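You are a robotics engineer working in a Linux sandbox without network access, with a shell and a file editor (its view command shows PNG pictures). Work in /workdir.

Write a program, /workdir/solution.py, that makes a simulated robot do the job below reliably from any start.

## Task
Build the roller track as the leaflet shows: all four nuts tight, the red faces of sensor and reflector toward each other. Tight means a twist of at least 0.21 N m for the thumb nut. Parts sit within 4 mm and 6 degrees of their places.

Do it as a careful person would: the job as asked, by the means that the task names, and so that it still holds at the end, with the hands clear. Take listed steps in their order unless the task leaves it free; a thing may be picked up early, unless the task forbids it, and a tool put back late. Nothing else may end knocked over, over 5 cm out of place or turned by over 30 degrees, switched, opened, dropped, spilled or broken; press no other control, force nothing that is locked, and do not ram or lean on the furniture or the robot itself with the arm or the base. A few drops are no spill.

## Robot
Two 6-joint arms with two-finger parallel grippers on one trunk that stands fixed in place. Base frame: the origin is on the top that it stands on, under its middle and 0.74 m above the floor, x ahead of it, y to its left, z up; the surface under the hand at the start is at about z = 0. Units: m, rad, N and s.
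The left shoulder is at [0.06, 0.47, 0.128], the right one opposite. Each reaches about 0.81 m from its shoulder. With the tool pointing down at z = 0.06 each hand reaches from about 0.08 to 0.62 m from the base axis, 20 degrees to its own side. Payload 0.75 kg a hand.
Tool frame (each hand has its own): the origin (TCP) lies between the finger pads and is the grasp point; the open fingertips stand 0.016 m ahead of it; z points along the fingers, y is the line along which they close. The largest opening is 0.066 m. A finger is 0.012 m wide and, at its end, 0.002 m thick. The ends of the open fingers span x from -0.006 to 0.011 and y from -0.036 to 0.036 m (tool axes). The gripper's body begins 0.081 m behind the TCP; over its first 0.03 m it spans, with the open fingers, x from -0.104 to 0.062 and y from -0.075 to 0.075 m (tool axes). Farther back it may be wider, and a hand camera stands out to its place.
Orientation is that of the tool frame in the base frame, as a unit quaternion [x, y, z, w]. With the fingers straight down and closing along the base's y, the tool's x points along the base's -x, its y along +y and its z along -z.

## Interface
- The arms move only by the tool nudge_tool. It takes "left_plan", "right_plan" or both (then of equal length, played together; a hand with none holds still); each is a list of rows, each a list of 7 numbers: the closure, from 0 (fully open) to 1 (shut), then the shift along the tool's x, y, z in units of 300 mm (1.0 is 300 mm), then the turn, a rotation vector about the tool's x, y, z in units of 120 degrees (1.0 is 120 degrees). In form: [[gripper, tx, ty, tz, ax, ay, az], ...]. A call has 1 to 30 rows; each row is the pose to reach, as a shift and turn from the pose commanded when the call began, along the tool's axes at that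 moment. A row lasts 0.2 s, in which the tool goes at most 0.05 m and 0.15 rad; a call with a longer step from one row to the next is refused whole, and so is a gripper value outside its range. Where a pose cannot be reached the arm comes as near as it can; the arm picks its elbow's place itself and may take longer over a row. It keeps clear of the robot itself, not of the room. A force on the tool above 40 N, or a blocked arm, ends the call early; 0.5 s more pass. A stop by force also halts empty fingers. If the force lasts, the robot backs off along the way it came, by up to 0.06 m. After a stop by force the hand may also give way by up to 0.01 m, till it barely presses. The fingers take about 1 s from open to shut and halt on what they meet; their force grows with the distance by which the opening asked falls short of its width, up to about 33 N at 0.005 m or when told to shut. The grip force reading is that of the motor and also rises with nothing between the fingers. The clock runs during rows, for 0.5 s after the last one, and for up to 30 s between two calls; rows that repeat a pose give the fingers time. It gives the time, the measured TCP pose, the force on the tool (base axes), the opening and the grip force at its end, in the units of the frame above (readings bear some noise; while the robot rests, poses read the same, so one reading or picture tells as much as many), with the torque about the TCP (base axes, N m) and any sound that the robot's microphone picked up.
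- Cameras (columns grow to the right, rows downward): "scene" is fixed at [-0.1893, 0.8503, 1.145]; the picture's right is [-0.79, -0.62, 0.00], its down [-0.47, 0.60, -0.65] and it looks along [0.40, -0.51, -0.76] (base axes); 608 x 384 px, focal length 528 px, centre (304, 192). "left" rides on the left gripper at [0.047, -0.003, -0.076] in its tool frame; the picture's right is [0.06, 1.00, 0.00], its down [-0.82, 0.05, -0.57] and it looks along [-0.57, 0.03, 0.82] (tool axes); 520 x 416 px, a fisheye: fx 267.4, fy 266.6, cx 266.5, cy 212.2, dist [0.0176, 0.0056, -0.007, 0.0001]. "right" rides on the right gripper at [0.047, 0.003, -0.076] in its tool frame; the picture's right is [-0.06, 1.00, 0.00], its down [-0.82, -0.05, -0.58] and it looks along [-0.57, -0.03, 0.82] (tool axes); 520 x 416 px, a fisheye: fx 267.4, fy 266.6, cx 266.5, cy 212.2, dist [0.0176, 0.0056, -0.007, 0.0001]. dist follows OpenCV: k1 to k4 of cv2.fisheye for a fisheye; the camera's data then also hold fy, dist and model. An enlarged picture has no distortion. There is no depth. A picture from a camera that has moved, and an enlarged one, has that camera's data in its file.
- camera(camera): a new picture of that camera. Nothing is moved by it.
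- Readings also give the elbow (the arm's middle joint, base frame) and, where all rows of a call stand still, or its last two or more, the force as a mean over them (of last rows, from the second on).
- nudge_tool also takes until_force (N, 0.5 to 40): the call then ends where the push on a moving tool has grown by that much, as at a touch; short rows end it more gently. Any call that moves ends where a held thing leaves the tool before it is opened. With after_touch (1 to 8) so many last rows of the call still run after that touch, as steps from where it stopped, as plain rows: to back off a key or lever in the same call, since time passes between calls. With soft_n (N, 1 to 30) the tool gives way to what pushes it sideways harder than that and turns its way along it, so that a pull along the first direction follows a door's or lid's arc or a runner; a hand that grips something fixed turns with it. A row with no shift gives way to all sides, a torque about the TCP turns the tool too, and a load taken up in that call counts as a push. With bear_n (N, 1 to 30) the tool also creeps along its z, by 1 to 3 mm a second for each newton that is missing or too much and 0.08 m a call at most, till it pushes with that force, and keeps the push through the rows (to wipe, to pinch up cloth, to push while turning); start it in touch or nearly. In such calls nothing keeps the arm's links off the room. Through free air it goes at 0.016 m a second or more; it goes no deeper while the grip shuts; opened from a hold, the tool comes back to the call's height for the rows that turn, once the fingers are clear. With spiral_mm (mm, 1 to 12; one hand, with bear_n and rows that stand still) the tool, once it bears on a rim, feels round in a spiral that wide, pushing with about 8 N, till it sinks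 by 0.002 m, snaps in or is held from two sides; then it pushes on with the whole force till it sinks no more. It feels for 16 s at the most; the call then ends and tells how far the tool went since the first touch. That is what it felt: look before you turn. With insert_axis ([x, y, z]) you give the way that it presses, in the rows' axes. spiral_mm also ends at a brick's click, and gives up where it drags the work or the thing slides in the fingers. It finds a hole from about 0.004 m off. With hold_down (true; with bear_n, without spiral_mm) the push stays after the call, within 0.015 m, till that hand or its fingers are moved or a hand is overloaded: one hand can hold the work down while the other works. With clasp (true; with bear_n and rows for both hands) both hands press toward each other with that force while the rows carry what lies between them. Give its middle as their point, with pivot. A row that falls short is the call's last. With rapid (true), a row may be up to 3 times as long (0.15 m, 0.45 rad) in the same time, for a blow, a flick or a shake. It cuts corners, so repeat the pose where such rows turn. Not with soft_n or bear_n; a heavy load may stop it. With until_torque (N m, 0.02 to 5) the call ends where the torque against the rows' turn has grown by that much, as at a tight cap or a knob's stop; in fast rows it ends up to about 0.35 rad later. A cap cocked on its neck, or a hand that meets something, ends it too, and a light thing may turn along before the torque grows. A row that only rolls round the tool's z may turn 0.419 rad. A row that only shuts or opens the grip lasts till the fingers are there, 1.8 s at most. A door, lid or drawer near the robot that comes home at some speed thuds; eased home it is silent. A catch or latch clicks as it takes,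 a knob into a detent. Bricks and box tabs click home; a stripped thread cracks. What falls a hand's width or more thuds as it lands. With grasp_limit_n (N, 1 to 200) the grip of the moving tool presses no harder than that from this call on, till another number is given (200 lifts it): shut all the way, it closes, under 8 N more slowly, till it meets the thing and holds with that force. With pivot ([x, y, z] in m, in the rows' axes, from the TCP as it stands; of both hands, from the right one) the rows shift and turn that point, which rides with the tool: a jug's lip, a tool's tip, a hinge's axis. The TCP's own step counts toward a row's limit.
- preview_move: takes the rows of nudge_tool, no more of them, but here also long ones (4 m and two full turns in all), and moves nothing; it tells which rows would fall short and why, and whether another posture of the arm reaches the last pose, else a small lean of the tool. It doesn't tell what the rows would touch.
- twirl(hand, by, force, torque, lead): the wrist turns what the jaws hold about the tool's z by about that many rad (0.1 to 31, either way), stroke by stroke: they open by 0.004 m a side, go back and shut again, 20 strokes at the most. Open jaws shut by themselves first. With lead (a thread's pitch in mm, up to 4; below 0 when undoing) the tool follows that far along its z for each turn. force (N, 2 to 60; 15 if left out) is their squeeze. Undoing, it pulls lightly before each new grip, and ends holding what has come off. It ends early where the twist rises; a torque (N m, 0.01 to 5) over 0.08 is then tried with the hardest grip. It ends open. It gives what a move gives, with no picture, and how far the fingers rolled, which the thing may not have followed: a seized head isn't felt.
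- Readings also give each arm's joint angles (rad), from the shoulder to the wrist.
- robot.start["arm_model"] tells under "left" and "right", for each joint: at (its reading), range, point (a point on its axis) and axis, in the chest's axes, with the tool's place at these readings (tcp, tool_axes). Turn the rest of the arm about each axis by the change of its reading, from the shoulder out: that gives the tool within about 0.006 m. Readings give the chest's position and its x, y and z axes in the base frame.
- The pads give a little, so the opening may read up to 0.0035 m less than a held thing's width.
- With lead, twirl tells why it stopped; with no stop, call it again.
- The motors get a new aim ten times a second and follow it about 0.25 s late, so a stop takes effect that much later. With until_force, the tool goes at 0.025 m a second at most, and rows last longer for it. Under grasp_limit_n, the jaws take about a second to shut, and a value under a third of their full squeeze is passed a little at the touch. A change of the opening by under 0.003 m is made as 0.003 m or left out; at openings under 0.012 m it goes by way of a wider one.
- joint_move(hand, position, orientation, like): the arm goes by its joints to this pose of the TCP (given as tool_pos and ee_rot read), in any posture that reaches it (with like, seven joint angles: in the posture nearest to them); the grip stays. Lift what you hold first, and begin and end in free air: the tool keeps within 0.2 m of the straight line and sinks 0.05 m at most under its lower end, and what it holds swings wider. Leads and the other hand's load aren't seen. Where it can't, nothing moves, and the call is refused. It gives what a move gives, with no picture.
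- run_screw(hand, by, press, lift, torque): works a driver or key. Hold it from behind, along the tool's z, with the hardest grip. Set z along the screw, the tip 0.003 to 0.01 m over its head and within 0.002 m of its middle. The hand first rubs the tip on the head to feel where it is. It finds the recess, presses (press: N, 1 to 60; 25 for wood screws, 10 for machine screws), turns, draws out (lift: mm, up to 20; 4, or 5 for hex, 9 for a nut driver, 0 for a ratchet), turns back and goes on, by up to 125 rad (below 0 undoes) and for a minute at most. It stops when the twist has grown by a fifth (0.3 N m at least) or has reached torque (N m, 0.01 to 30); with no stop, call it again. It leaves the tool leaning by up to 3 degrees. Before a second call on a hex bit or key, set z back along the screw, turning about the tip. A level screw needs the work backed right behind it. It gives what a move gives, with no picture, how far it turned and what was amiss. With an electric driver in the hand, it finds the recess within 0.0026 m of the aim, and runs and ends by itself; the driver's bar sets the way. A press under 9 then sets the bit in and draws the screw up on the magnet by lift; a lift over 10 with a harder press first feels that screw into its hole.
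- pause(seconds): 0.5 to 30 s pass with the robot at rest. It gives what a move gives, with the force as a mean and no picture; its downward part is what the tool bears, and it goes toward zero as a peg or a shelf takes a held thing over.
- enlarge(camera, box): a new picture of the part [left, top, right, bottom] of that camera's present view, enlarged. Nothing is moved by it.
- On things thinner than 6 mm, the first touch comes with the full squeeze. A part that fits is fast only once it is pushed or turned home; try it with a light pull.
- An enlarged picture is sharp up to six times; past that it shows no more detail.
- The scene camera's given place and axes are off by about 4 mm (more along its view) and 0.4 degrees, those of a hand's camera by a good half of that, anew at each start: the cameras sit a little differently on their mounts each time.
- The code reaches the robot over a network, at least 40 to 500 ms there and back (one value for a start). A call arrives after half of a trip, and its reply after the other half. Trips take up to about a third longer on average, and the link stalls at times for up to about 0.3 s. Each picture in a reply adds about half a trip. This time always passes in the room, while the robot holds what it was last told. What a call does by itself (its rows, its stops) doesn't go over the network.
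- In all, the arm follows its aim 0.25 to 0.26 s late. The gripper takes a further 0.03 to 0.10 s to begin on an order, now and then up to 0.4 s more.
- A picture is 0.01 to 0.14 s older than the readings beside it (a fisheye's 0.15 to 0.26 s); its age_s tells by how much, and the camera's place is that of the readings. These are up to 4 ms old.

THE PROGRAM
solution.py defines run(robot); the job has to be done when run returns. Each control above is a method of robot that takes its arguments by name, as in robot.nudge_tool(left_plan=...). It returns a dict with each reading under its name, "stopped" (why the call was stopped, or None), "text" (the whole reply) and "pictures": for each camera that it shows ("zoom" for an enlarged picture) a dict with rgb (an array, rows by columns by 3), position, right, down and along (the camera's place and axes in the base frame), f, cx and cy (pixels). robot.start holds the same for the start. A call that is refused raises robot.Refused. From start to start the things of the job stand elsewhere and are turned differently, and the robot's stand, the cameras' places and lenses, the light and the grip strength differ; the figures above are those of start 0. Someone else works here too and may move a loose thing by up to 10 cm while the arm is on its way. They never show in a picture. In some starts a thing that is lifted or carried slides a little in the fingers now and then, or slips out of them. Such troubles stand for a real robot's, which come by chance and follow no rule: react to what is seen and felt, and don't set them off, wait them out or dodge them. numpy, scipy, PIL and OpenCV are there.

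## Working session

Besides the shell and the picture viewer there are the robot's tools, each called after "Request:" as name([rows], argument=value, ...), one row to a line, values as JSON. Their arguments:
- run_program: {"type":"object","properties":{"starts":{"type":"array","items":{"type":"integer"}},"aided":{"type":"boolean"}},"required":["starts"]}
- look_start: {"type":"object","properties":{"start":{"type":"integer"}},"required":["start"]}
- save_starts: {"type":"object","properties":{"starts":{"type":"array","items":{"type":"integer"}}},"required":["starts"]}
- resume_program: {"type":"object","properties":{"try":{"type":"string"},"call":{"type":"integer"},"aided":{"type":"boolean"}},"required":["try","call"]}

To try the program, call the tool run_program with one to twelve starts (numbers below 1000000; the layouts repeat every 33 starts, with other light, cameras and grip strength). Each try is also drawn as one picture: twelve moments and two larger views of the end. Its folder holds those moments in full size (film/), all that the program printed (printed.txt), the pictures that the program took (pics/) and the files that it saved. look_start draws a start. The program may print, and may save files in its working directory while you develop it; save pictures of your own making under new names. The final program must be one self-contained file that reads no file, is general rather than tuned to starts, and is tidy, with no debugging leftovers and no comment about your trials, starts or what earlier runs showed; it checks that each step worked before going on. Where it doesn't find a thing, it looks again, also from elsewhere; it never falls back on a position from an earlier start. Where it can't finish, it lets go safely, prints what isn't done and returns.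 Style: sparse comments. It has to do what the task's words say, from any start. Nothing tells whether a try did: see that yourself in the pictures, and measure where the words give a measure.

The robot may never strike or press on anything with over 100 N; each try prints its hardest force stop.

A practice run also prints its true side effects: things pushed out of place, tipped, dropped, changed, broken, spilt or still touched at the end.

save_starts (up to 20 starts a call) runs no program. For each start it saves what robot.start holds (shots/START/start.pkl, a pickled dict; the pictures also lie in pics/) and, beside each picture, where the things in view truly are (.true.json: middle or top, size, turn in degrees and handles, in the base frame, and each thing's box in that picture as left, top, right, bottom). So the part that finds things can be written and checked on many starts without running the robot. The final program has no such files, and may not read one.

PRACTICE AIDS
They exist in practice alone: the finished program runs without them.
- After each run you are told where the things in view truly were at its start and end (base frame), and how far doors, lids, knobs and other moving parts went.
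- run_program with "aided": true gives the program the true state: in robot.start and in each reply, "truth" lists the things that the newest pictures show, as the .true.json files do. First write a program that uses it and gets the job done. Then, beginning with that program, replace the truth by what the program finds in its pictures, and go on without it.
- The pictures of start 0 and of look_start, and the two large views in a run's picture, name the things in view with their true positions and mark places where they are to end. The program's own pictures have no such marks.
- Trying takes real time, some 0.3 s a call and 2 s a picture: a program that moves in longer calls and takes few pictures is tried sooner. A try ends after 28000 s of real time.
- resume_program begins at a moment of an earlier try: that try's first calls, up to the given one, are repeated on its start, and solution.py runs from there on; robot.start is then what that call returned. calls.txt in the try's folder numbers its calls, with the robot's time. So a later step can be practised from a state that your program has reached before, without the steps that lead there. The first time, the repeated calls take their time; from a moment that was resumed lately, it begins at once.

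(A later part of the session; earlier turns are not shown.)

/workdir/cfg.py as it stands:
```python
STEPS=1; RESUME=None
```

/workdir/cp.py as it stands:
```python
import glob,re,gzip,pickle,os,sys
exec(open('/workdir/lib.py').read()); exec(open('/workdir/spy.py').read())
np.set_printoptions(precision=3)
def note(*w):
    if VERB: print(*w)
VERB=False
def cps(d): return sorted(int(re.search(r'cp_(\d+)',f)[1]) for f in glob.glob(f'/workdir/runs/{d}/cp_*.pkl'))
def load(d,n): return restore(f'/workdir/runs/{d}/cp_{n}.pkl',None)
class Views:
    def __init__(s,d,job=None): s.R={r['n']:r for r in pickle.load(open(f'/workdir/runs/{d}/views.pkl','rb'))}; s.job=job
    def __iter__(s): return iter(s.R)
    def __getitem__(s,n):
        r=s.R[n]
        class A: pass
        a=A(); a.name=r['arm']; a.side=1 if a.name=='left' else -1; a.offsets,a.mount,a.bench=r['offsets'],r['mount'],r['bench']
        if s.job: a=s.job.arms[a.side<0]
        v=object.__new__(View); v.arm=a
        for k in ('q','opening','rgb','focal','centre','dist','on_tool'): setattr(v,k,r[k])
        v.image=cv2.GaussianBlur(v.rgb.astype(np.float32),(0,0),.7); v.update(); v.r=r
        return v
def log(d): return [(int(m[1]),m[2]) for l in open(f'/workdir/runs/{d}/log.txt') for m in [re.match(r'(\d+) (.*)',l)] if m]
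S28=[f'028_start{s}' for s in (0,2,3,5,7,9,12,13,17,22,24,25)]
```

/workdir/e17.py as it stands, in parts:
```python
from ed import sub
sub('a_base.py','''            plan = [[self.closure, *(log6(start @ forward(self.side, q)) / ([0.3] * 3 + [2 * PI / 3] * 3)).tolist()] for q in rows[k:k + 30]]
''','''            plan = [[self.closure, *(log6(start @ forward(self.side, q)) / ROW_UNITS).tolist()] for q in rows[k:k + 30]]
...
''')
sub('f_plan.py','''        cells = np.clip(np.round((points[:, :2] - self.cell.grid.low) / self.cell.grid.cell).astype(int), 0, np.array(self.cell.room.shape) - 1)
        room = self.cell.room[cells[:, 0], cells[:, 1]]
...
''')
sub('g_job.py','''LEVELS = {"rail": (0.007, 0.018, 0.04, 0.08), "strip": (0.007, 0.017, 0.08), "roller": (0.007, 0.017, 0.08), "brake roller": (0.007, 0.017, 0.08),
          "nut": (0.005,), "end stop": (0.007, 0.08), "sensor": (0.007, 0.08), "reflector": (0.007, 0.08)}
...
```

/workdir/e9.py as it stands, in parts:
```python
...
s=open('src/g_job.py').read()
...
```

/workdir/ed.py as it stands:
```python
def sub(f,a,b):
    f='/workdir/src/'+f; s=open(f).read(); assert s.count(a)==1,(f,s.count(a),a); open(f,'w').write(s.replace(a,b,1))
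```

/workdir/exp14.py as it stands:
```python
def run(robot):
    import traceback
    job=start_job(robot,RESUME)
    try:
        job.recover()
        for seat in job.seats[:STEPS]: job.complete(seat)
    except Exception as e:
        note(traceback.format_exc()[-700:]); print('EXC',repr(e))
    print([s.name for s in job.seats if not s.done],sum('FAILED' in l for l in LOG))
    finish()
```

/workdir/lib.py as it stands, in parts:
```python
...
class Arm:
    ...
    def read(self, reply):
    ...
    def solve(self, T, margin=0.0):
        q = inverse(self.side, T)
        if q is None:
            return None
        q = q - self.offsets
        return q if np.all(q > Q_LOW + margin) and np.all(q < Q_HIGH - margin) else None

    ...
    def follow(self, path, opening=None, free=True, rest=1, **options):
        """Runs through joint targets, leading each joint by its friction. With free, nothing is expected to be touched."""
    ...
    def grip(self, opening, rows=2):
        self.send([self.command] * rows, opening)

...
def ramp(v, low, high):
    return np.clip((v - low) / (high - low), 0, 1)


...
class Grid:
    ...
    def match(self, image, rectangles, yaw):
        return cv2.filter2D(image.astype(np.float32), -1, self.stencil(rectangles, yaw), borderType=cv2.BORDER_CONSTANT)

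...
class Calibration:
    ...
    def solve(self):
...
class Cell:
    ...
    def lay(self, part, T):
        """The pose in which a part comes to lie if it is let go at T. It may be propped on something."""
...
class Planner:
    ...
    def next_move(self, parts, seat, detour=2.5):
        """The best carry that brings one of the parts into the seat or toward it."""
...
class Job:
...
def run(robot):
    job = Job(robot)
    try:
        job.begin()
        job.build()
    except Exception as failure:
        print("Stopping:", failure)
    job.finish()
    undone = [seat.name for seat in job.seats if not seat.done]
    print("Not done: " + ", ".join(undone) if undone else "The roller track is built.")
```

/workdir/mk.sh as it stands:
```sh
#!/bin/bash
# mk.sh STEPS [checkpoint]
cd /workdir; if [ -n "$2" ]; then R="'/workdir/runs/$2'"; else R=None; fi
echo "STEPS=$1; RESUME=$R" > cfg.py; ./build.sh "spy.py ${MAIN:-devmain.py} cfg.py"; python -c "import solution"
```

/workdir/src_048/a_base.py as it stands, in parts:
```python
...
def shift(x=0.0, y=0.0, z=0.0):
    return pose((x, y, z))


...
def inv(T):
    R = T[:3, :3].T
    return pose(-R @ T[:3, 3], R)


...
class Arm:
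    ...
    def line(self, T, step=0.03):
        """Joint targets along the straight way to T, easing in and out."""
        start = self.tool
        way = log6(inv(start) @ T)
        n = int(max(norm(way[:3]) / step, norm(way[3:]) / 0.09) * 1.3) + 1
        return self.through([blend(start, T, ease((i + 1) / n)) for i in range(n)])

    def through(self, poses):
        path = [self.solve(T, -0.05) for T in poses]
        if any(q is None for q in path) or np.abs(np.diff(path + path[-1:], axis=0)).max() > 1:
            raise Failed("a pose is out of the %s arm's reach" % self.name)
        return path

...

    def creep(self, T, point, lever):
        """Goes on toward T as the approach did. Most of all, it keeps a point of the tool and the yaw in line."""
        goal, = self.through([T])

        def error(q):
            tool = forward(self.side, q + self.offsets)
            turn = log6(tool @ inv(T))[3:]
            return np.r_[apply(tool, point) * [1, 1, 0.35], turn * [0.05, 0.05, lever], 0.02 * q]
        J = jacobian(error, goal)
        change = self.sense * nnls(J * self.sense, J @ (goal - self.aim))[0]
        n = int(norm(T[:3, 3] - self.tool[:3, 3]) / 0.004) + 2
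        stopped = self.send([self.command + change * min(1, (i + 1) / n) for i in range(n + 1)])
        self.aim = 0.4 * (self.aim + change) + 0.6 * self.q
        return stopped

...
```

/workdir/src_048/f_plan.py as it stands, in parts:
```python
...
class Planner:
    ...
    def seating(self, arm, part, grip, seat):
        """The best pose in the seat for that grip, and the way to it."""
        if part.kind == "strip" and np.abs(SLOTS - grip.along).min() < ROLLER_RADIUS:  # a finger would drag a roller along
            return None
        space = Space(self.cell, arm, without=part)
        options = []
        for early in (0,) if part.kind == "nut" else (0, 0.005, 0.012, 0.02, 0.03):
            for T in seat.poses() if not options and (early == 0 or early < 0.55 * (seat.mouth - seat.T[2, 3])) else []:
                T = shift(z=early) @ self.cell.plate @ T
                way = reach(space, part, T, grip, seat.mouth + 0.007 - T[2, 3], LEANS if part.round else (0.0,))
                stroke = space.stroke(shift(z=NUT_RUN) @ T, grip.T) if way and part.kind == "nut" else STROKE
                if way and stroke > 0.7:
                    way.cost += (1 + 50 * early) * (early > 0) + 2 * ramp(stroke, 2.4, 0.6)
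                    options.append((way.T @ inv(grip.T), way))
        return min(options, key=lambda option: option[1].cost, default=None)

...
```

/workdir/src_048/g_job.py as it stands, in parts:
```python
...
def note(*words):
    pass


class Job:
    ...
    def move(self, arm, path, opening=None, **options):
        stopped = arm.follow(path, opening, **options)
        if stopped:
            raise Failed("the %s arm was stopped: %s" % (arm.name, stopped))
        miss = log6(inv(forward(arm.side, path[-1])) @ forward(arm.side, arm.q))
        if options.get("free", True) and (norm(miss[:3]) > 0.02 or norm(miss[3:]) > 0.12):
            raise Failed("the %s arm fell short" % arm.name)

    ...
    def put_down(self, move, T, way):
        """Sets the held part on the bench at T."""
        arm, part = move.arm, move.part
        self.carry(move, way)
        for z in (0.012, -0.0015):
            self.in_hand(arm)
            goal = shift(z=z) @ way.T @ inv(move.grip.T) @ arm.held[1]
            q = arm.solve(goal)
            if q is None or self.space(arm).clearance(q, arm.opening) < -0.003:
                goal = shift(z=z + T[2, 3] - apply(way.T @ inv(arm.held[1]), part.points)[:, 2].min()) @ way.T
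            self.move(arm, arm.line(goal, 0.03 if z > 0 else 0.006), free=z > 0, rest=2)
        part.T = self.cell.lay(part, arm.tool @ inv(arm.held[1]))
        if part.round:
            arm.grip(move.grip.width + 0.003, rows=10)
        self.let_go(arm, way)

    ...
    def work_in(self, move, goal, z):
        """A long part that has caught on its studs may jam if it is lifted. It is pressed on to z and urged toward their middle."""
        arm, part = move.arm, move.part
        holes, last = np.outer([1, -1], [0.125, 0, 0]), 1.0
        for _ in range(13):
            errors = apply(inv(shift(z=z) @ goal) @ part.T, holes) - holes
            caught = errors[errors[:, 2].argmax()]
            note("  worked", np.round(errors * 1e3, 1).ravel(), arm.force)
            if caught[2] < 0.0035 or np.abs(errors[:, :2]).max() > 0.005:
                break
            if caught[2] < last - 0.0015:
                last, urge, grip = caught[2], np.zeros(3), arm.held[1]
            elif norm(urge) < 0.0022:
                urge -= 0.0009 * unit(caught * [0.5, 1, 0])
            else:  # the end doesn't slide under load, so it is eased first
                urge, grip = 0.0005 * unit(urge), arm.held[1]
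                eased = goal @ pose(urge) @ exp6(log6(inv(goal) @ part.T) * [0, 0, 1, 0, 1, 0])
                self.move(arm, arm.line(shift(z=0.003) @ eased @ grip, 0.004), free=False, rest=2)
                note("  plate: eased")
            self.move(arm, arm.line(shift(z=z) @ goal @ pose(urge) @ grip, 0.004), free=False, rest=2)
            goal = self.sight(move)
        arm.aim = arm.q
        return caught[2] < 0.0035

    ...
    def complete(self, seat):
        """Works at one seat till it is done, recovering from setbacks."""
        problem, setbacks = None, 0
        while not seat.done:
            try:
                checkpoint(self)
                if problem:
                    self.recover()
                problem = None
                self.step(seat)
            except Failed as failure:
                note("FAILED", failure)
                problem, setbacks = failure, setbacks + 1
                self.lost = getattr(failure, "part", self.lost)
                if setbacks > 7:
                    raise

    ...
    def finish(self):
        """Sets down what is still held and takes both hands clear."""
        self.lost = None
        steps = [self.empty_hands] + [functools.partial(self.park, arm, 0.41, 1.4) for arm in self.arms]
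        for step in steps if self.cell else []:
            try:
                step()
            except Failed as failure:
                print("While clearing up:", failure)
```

```bash
cd /workdir && cat > e30.py <<'E'
from ed import sub
sub('a_base.py','''    def creep(self, T, point, lever):''','''    def head_down(self):
        """Lets creep go on downward from where the arm now stands."""
        below, = self.through([shift(z=-0.01) @ self.tool])
        self.sense, self.aim = np.where(below < self.q, -1, 1), self.q

    def creep(self, T, point, lever):''')
sub('g_job.py','''        arm.aim = arm.q
        return caught''','''        arm.head_down()
        return caught''')
sub('g_job.py','''        part.T = self.cell.lay(part, arm.tool @ inv(arm.held[1]))
''','''        if arm.force[2] > 20:  # the fingertips may bear on the bench, and would scrape over it as they open
            self.move(arm, arm.line(shift(z=0.0015) @ arm.tool), free=False)
        part.T = self.cell.lay(part, arm.tool @ inv(arm.held[1]))
''')
sub('g_job.py','''            except Failed as failure:
                note("FAILED", failure)
''','''            except Exception as failure:
                note("FAILED", failure, "" if isinstance(failure, Failed) else __import__("traceback").format_exc())
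''')
sub('g_job.py','''        steps = [self.empty_hands] + [functools''','''        steps = [self.empty_hands] * 3 + [functools''')
sub('g_job.py','''            except Failed as failure:
                print("While''','''            except Exception as failure:
                print("While''')
E
python e30.py; cat spy.py devmain.py; grep -n "def ramp" -A4 src/*.py
```

```text
import pickle as _pickle, time as _time, os as _os, sys as _sys
np.set_printoptions(suppress=True,linewidth=200,precision=3)
class Spy:
    def __init__(s,robot,n=0):
        s.robot=robot; s.start=robot.start; s.Refused=robot.Refused; s.log=[]; s.n=n; s.pics=0; s.t=0
    def __getattr__(s,name):
        if name.startswith('_'): raise AttributeError(name)
        f=getattr(s.robot,name)
        def call(**kw):
            s.n+=1
            r=f(**kw); s.t=r.get('time_s',s.t)
            s.log.append((s.n,name,kw,{k:v for k,v in r.items() if k!='pictures'}))
            if r.get('stopped'): note('!',name,str(r['stopped'])[:160])
            return r
        return call
T0=_time.time(); SPY=None; LOG=[]; VIEWS=[]
def note(*w):
    LOG.append('%d %s'%(SPY.n if SPY else 0,' '.join(str(x) for x in w)))
    with open('log.txt','a') as f: f.write(LOG[-1]+'\n')
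_CL=('Job','Arm','Calibration','Cell','Part','Seat','Grid','Grip','Move','Reach')
def _flat(o,memo):
    if isinstance(o,Spy): return ('@robot',)
    n=type(o).__name__
    if n in _CL or n=='View':
        if id(o) in memo: return ('@ref',id(o))
        memo[id(o)]=1
        return ('@obj',id(o),n,{k:_flat(v,memo) for k,v in o.__dict__.items() if not(n=='View' and k in('rgb','image','free')) and not(n=='Grid' and k=='xy')})
    if isinstance(o,list): return ['@list']+[_flat(x,memo) for x in o]
    if isinstance(o,tuple): return ('@tuple',)+tuple(_flat(x,memo) for x in o)
    if isinstance(o,dict): return ('@dict',)+tuple((_flat(k,memo),_flat(v,memo)) for k,v in o.items())
    return o
def _unflat(o,memo,robot):
    if isinstance(o,list): return [_unflat(x,memo,robot) for x in o[1:]]
    if isinstance(o,tuple):
        if o[0]=='@robot': return robot
        if o[0]=='@ref': return memo[o[1]]
        if o[0]=='@tuple': return tuple(_unflat(x,memo,robot) for x in o[1:])
        if o[0]=='@dict': return {_unflat(k,memo,robot):_unflat(v,memo,robot) for k,v in o[1:]}
        x=object.__new__(globals()[o[2]]); memo[o[1]]=x
        for k,v in o[3].items(): setattr(x,k,_unflat(v,memo,robot))
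        if o[2]=='Part':
            for k,v in dict(lie=0,upright=np.eye(4),tried=[],refound=False).items(): x.__dict__.setdefault(k,v)
        if o[2]=='Grip': x.__dict__.setdefault('along',0)
        if o[2]=='Seat': x.__dict__.setdefault('snug',False)
        if o[2]=='Job':
            for k,v in dict(ghosts=[],rng=np.random.default_rng(0)).items(): x.__dict__.setdefault(k,v)
            for a in x.arms:
                if getattr(a,'open_view',None): a.open_view.rgb=np.zeros((416,520,3),'u1'); a.open_view.update()
        if o[2]=='Cell': x.grid=Cell(x.plate0 if hasattr(x,'plate0') else shift(0,x.grid.low[1]+.8)).grid; x.grid.xy=x.grid.xy[:x.floor.shape[0],:x.floor.shape[1]]
        return x
    return o
def checkpoint(job):
    import gzip
    with gzip.open('cp_%d.pkl'%SPY.n,'wb',1) as f: _pickle.dump(_flat(job,{}),f)
def restore(f,robot):
    import gzip
    return _unflat(_pickle.load(gzip.open(f,'rb')),{},robot)
def start_job(robot,resume=None):
    global SPY
    SPY=Spy(robot,int(resume.split('_')[-1][:-4]) if resume else 0)
    if resume:
        job=restore(resume,SPY)
        if 'left_tool_pos' in robot.start:
            for a in job.arms: a.read(robot.start)
        for a in job.arms:
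            if not getattr(a,'open_view',None):
                a.open_view=job.look(a); a.open_view.opening=.066; a.open_view.update()
    else: job=Job(SPY)
    look=Job.look
    def logged(self,arm):
        v=look(self,arm); SPY.pics+=1
        VIEWS.append(dict(n=SPY.n,arm=arm.name,q=v.q,opening=v.opening,rgb=v.rgb,focal=v.focal,centre=v.centre,dist=v.dist,on_tool=v.on_tool,offsets=arm.offsets,mount=arm.mount,bench=arm.bench,
            held=arm.held and (arm.held[0].kind,arm.held[1],arm.held[0].lie),parts=self.cell and [(p.kind,p.T,p.fitted,p.lie) for p in self.cell.parts],plate=self.calibration.plate,truth=SPY.log[-1][3].get('truth')))
        return v
    Job.look=logged
    return job
def finish():
    _pickle.dump(SPY.log,open('calls.pkl','wb')); _pickle.dump(VIEWS,open('views.pkl','wb'))
    print('calls',SPY.n,'pics',SPY.pics,'t',SPY.t,'real',round(_time.time()-T0),'cpu',round(_time.process_time()))
def run(robot):
    import traceback
    job=start_job(robot,RESUME)
    try:
        if not RESUME:
            job.begin(); note('parts',len(job.cell.parts))
        if STEPS>1:
            for seat in job.seats[:STEPS]: job.complete(seat)
        else: job.build()
    except Exception as e:
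        note(traceback.format_exc()[-700:]); print('EXC',repr(e))
    try: job.finish()
    except Exception as e: print('FINISH',repr(e))
    print([s.name for s in job.seats if not s.done],sum('FAILED' in l for l in LOG))
    finish()
src/b_vision.py:3:def ramp(v, low, high):
src/b_vision.py-4-    return np.clip((v - low) / (high - low), 0, 1)
src/b_vision.py-5-
src/b_vision.py-6-
src/b_vision.py-7-def bench_colour(pictures):
```

```bash
cd /workdir && cat build.sh; ./mk.sh 1; cat > t201.py <<'E'
exec(open('cp.py').read())
import sys
for d in sorted(glob.glob('runs/04[2578]_start*')):
    d=d[5:]
    for n,t in log(d):
        m=re.match(r'== (\w+) rail -> (\w+ rail) ([\d.]+)',t)
        if m and float(m[3])>=2.0 and n in cps(d):
            job=load(d,n); seat=next(s for s in job.seats if not s.done)
            p=Planner(job.cell,job.arms,job.seats)
            parts=[q for q in job.cell.parts if q.kind=='rail' and not q.fitted]
            mv=p.next_move(parts,seat)
            a=mv.arm
            f=lambda w:[round(a.solve(T)[2],2) for T in (w.T,shift(z=w.rise)@w.T,w.top)]
            print(d,n,t,'| now',a.name,mv.seat and mv.seat.name,round(mv.cost,1),round(np.degrees(np.arccos(-mv.grip.T[2,2]))),'take',*f(mv.take),'put',*f(mv.put),flush=True)
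E
timeout 560 python t201.py
```

```text
#!/bin/bash
cd /workdir; cat src/*.py > lib.py; cat src/*.py $1 > solution.py
042_start39 59 == left rail -> far rail 3.5 tilt 35 | now left far rail 3.5 35 take 1.99 1.96 1.84 put 1.05 0.91 0.84
042_start40 108 == right rail -> near rail 2.1 tilt 16 | now right near rail 2.1 16 take 0.99 0.93 0.86 put 1.71 1.59 1.55
042_start52 74 == left rail -> far rail 3.0 tilt 35 | now left far rail 3.0 35 take 1.97 1.94 1.83 put 1.0 0.86 0.79
042_start54 144 == left rail -> near rail 4.1 tilt 35 | now left near rail 4.1 35 take 0.98 0.93 0.9 put 1.11 0.98 0.93
045_start63 74 == right rail -> far rail 2.3 tilt 25 | now right far rail 2.3 25 take 1.48 1.44 1.29 put 1.13 0.98 0.91
045_start66 55 == left rail -> far rail 2.2 tilt 16 | now left far rail 2.2 16 take 1.85 1.82 1.65 put 1.19 1.02 0.95
045_start67 74 == left rail -> far rail 3.3 tilt 35 | now left far rail 3.3 35 take 2.15 2.12 2.01 put 1.14 1.03 0.97
047_start71 125 == left rail -> near rail 2.5 tilt 35 | now left near rail 2.5 35 take 1.78 1.75 1.64 put 1.1 0.97 0.92
047_start72 59 == left rail -> far rail 3.5 tilt 35 | now left far rail 3.5 35 take 1.99 1.96 1.84 put 1.05 0.91 0.84
047_start73 117 == right rail -> near rail 2.1 tilt 16 | now right near rail 2.1 16 take 0.99 0.92 0.87 put 1.71 1.59 1.55
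047_start75 74 == right rail -> far rail 5.7 tilt 9 | now right far rail 5.7 9 take 2.46 2.42 2.21 put 1.56 1.47 1.41
047_start77 89 == left rail -> far rail 2.9 tilt 35 | now left far rail 2.9 35 take 2.15 2.11 2.0 put 1.01 0.88 0.81
048_start85 75 == left rail -> far rail 3.0 tilt 35 | now left far rail 3.0 35 take 2.75 2.68 2.52 put 1.0 0.87 0.8
048_start87 129 == left rail -> near rail 4.1 tilt 35 | now left near rail 4.1 35 take 0.97 0.92 0.9 put 1.11 0.98 0.92
```

```bash
cd /workdir && cat > e31.py <<'E'
from ed import sub
sub('f_plan.py','''                    options.append((way.T @ inv(grip.T), way))
''','''                    if part.kind == "rail":  # under its weight, the friction of a stretched arm reads as a collision
                        way.cost += 4 * ramp(arm.solve(way.top)[2], 0.87, 0.81)
                    options.append((way.T @ inv(grip.T), way))
''')
E
python e31.py; ./mk.sh 1; sed -i 's/float(m\[3\])>=2.0/float(m[3])>=2.8/' t201.py; timeout 560 python t201.py
```

```text
042_start39 59 == left rail -> far rail 3.5 tilt 35 | now left far rail 3.5 25 take 1.96 1.92 1.8 put 0.98 0.82 0.9
042_start52 74 == left rail -> far rail 3.0 tilt 35 | now left far rail 3.6 25 take 1.96 1.92 1.8 put 0.97 0.8 0.88
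042_start54 144 == left rail -> near rail 4.1 tilt 35 | now left near rail 4.1 35 take 0.98 0.93 0.9 put 1.11 0.98 0.93
045_start67 74 == left rail -> far rail 3.3 tilt 35 | now left far rail 3.3 35 take 2.15 2.12 2.01 put 1.14 1.03 0.97
047_start72 59 == left rail -> far rail 3.5 tilt 35 | now left None 3.6 0 take 1.54 1.49 1.35 put 1.41 1.35 1.2
047_start75 74 == right rail -> far rail 5.7 tilt 9 | now right far rail 5.7 9 take 2.46 2.42 2.21 put 1.56 1.47 1.41
047_start77 89 == left rail -> far rail 2.9 tilt 35 | now left far rail 3.4 35 take 1.23 1.19 1.06 put 1.05 0.93 0.87
048_start85 75 == left rail -> far rail 3.0 tilt 35 | now left far rail 3.5 25 take 2.08 2.04 1.92 put 0.97 0.81 0.89
048_start87 129 == left rail -> near rail 4.1 tilt 35 | now left near rail 4.1 35 take 0.97 0.92 0.9 put 1.11 0.98 0.92
```

```bash
cd /workdir && cat > e31.py <<'E'
from ed import sub
sub('f_plan.py','''ramp(arm.solve(way.top)[2], 0.87, 0.81)''','''ramp(arm.solve(shift(z=way.rise) @ way.T)[2], 0.92, 0.86)''')
E
python e31.py; ./mk.sh 1; timeout 560 python t201.py
```

```text
042_start39 59 == left rail -> far rail 3.5 tilt 35 | now left None 3.6 0 take 1.54 1.49 1.35 put 1.41 1.35 1.2
042_start52 74 == left rail -> far rail 3.0 tilt 35 | now left far rail 3.8 35 take 2.09 2.06 1.95 put 1.04 0.92 0.85
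042_start54 144 == left rail -> near rail 4.1 tilt 35 | now left near rail 4.1 35 take 0.98 0.93 0.9 put 1.11 0.98 0.93
045_start67 74 == left rail -> far rail 3.3 tilt 35 | now left far rail 3.3 35 take 2.15 2.12 2.01 put 1.14 1.03 0.97
047_start72 59 == left rail -> far rail 3.5 tilt 35 | now left None 3.6 0 take 1.54 1.49 1.35 put 1.41 1.35 1.2
047_start75 74 == right rail -> far rail 5.7 tilt 9 | now right far rail 5.7 9 take 2.46 2.42 2.21 put 1.56 1.47 1.41
047_start77 89 == left rail -> far rail 2.9 tilt 35 | now left far rail 3.4 35 take 1.23 1.19 1.06 put 1.05 0.93 0.87
048_start85 75 == left rail -> far rail 3.0 tilt 35 | now left None 3.8 8 take 2.51 2.44 2.28 put 1.15 1.08 0.9
048_start87 129 == left rail -> near rail 4.1 tilt 35 | now left near rail 4.1 35 take 0.97 0.92 0.9 put 1.11 0.98 0.92
```

```bash
cd /workdir && (cat devmain.py; cat <<'E'
_enter=Job.enter
_done=[]
def enter(self,move,*a):
    arm=move.arm
    if move.seat.name not in _done:
        _done.append(move.seat.name)
        def once(*p,**k):
            del arm.follow
            arm.follow(*p,**k); arm.sense=None
            return 'pretend'
        arm.follow=once
    return _enter(self,move,*a)
Job.enter=enter
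E
) > exp14.py; MAIN=exp14.py ./mk.sh 2 048_start85/cp_75.pkl
```

```text
(no output)
```

Request:
resume_program(try="048_start85", call=75)

```text
start 85: the program ran to its end; ended at 357 s after 117 calls; force stops 0; side effects: none; picture: runs/049_start85/film.png
truly, at the start (base frame, m): slotted rail middle [0.352, 0.135, 0.02], turned 1.0 degrees; guide strip middle [0.418, 0.388, 0.008], turned 1.0 degrees; slotted rail middle [0.162, 0.245, 0.02], turned -27.0 degrees; guide strip middle [0.585, 0.314, 0.008], turned 170.0 degrees; plain roller middle [0.294, -0.461, 0.024], turned -92.0 degrees; plain roller middle [0.292, -0.509, 0.024], turned -92.0 degrees; plain roller middle [0.342, -0.184, 0.026], turned -126.0 degrees; brake roller middle [0.345, -0.616, 0.014], turned -122.0 degrees; plain roller middle [0.296, -0.413, 0.024], turned -92.0 degrees; light sensor middle [0.42, 0.202, 0.038], turned 81.0 degrees; reflector middle [0.641, 0.192, 0.038], turned 41.0 degrees; end stop middle [0.372, 0.295, 0.031], turned -112.0 degrees; thumb nut middle [0.439, -0.42, 0.009], turned 149.0 degrees; thumb nut middle [0.492, -0.617, 0.009], turned 137.0 degrees; thumb nut middle [0.66, -0.378, 0.009], turned -31.0 degrees; thumb nut middle [0.567, -0.486, 0.009], turned 44.0 degrees
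truly, at the end (base frame, m): slotted rail middle [0.262, -0.053, 0.032], turned 90.0 degrees; guide strip middle [0.418, 0.388, 0.008], turned 1.0 degrees; slotted rail middle [0.438, -0.052, 0.032], turned -90.0 degrees; guide strip middle [0.585, 0.314, 0.008], turned 170.0 degrees; plain roller middle [0.294, -0.461, 0.024], turned -92.0 degrees; plain roller middle [0.292, -0.509, 0.024], turned -92.0 degrees; plain roller middle [0.146, -0.004, 0.014], turned -179.0 degrees; brake roller middle [0.345, -0.616, 0.014], turned -122.0 degrees; plain roller middle [0.296, -0.413, 0.024], turned -92.0 degrees; light sensor middle [0.42, 0.202, 0.038], turned 81.0 degrees; end stop middle [0.372, 0.295, 0.031], turned -112.0 degrees; thumb nut middle [0.439, -0.42, 0.009], turned 149.0 degrees; thumb nut middle [0.492, -0.617, 0.009], turned 137.0 degrees; thumb nut middle [0.66, -0.378, 0.009], turned -31.0 degrees; thumb nut middle [0.567, -0.486, 0.009], turned 44.0 degrees; lip balm tub middle [0.284, 0.478, 0.042], turned -99.0 degrees
['roller 1', 'roller 2', 'roller 3', 'roller 4', 'roller 5', 'far strip', 'near strip', 'nut 1', 'nut 2', 'nut 3', 'nut 4', 'end stop', 'sensor', 'reflector'] 0
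calls 192 pics 42 t 357.3 real 276 cpu 43
```

```bash
cd /workdir && cut -c1-170 runs/049_start85/log.txt | grep -vE "plate|joint|refine"
```

```text
75 == left rail -> [ 0.093 -0.085] 3.8 tilt 8
84 grip [-1.5  1.1 -1.2  4.5 -1.4  1.7] [-1.   1.4 -0.6  3.4  0.9 -0.7] 0.0178
87 in hand rail 157 0.8  [0.  0.  0.9 3.7 5.8 0.6]
89 in hand rail 152 0.61 SLID [ 2.3 -0.4 -4.2 -4.2  1.4  1. ]
91 in hand rail 159 0.79  [-1.5  0.1 -0.8  0.6  0.4  0.2]
95 == right rail -> far rail 0.9 tilt 16
104 grip [-1.2 -0.1  0.7 -1.5 -1.9  0.5] [-0.7  0.2  1.2 -1.8 -4.7  1. ] 0.0178
107 in hand rail 148 0.68  [ 0.4 -0.1  0.5  0.6 -9.6 -1.2]
110 in hand rail 148 0.72  [ 0.5 -0.2  1.   1.4 -5.4 -1. ]
110   worked [ 1.9  1.4 27.6  1.9  0.4 29.2] [-0.3 -1.4 -0.1]
112 in hand rail 146 0.71  [ 0.2 -0.1  1.1 -1.   8.8  0.4]
112   worked [ 3.2 -1.3  5.4  3.2 -0.8  5.3] [ 8.7  8.9 10.7]
114 in hand rail 142 0.73  [-0.3  0.   1.1 -0.8 18.5  0.4]
114   worked [ 3.3 -0.9  5.5  3.3 -0.8  5.3] [18.8 17.9  0.4]
116 in hand rail 142 0.73  [-0.5 -0.1  1.   0.4 18.8 -0.7]
116   worked [ 2.5 -1.4  5.7  2.5 -0.8  5.3] [10.7 11.8 -3.3]
118 in hand rail 142 0.73  [-0.1  0.1  1.1 -2.  18.2 -0.9]
118   worked [ 1.7 -1.   5.5  1.7 -0.5  5.2] [17.1 17.2  0.2]
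120 in hand rail 143 0.74  [-1.1  0.2 -0.1 -3.2 21.8 -1.4]
120   worked [ 1.3 -0.9  5.   1.3 -0.1  4.8] [17.9 17.  -1. ]
123 in hand rail 142 0.71  [-0.5 -0.2  1.   0.7 27.1 -0.7]
123   worked [1.9 0.2 5.6 1.9 0.1 5.1] [2.6 4.1 6.7]
125 in hand rail 142 0.73  [-0.5 -0.1  1.1  0.2 29.2 -0.9]
125   worked [1.9 0.2 5.6 1.9 0.1 5.2] [-6.4 -4.9  2.4]
127 in hand rail 142 0.74  [-0.5 -0.2  1.   2.  28.9 -0.7]
127   worked [1.9 0.2 5.6 1.9 0.2 5.1] [1.8 3.1 5.4]
129 in hand rail 143 0.75  [-0.7 -0.1  1.   0.9 31.8 -0.8]
129   worked [ 1.4  0.3  5.7  1.4 -0.1  5.4] [ 7.4  7.8 -4.7]
132 in hand rail 142 0.73  [-0.5 -0.   0.8 -1.5 31.8 -0.5]
132   worked [ 0.4 -0.7  3.6  0.4 -0.2  2.5] [12.9 13.4 -1.8]
134 in hand rail 142 0.76  [-0.4  0.1  0.8 -2.4 31.4 -1.5]
134   worked [-0.9 -0.3 -4.5 -0.9  0.5 -2.9] [-14.6 -14.9  -6.6]
134   above [ -1.2   0.2 -11.4  -1.2   0.9  -9.7]
136 in hand rail 142 0.75  [-0.3  0.1  0.9 -2.  31.9 -1. ]
136   level 0.007 [ 0.3 -0.9 -3.5  0.3 -0.9 -3.5] [ 1.4  1.5 -1.3]
138 in hand rail 142 0.75  [-0.3 -0.2  0.9  2.2 32.3 -0.9]
138   level 0.018 [ 0.4 -0.6  5.8  0.4 -0.6  5.4] [5.7 3.9 8.8]
140 in hand rail 142 0.76  [-0.5 -0.1  1.3  0.8 36.6  0.1]
140   level 0.018 [ 0.3 -0.9  6.   0.3 -0.8  5.6] [ 5.   2.3 13.2]
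142 in hand rail 142 0.74  [-0.5 -0.2  1.3  1.8 45.4  3.7]
142   level 0.018 [ 0.3 -0.9  6.   0.3 -1.   5.5] [ 5.2  2.3 14.1]
142   worked [ 0.3 -0.9  6.   0.3 -1.   5.5] [ 5.2  2.3 14.1]
144 in hand rail 142 0.73  [-0.9 -0.3  1.4  2.3 48.8  4. ]
144   worked [ 0.3 -1.   6.2  0.3 -1.   5.5] [ 5.   2.5 12.9]
146 in hand rail 142 0.72  [-0.9 -0.2  1.3  1.7 49.   3.2]
146   worked [ 0.3 -1.   6.2  0.3 -1.   5.5] [-0.5 -2.9  7.4]
148 in hand rail 142 0.75  [-0.9 -0.3  1.1  3.5 52.7  3.3]
148   worked [ 0.2 -0.8  6.   0.2 -0.7  5.3] [15.8 14.1 -0.3]
150 in hand rail 142 0.75  [-0.6 -0.2  0.9  3.  52.9  3.7]
150   worked [-0.2  0.2  0.8 -0.2  0.3  1.7] [-1.3 -2.   0.5]
152 in hand rail 142 0.7  [-0.6 -0.3  0.8  4.  47.   5.7]
152   level 0.04 [ 0.3  0.2 -0.2  0.3 -0.2 -0.8] [5.5 2.7 1.1]
154 in hand rail 142 0.76  [-0.6 -0.4  1.1  3.3 49.2  5.6]
154   level 0.08 [-0.1 -0.5  1.4 -0.1 -0.3  3.6] [ 1.7 -1.4  4.5]
156 in hand rail 142 0.77  [-0.6 -0.4  1.4  3.3 39.7  7.1]
156   level 0.08 [ 0.4 -0.5  1.3  0.4 -0.1  0.3] [3.2 0.4 6.1]
160 confirm rail 133 0.88 0.89 False [ 0.4 -0.1  0.   0.  -0.4 -2.8]
160 == left rail -> near rail 0.5 tilt 16
169 grip [-0.6  0.3 -1.   2.4  0.7 -1.4] [-0.6  0.4 -0.5  2.3  0.8 -1.6] 0.0178
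172 in hand rail 148 0.83  [ 0.2  0.1 -0.1 -1.9 -4.  -2.7]
175 in hand rail 145 0.77  [ 0.2  0.   0.1 -2.6 -8.8 -1.2]
175   worked [-0.   0.5 25.5  0.  -0.1 24.8] [ 1.4 -2.   0.8]
177 in hand rail 145 0.8  [-0.   0.1  0.1 -3.1 -7.3 -0.3]
177   worked [ 1.1  0.2 -3.4  1.1  0.  -2.7] [ 1.3 -3.4  0.8]
177   above [  1.    0.2 -10.5   1.   -0.   -9.7]
179 in hand rail 144 0.8  [-0.   0.1  0.2 -3.2 -7.2  0. ]
179   level 0.007 [ 1.4  0.3 -3.8  1.4  0.  -3.1] [-1.5  3.6 -2.2]
181 in hand rail 145 0.8  [ 0.1 -0.2 -0.9  0.6 -9.4 -1.9]
181   level 0.018 [ 0.5 -0.8  3.1  0.5 -0.2  3.4] [-0.8 -0.1  0.1]
183 in hand rail 146 0.8  [-0.   0.1 -0.2 -3.  -4.1 -2.5]
183   level 0.04 [-0.  -1.1  0.2 -0.  -0.3  1.2] [-0.4  1.2  1.9]
185 in hand rail 147 0.82  [ 0.2  0.3 -0.1 -4.2 -5.5 -2.8]
185   level 0.08 [-0.1 -1.1  1.2 -0.1 -0.3  0.2] [-0.3  3.4  5.6]
189 confirm rail 132 0.97 0.97 False [ 0.1 -0.5 -0.1 -0.1 -0.1 -1.9]
```

```bash
cd /workdir && ./mk.sh 1 && rm -rf src_050 && cp -r src src_050
```

```text
(no output)
```

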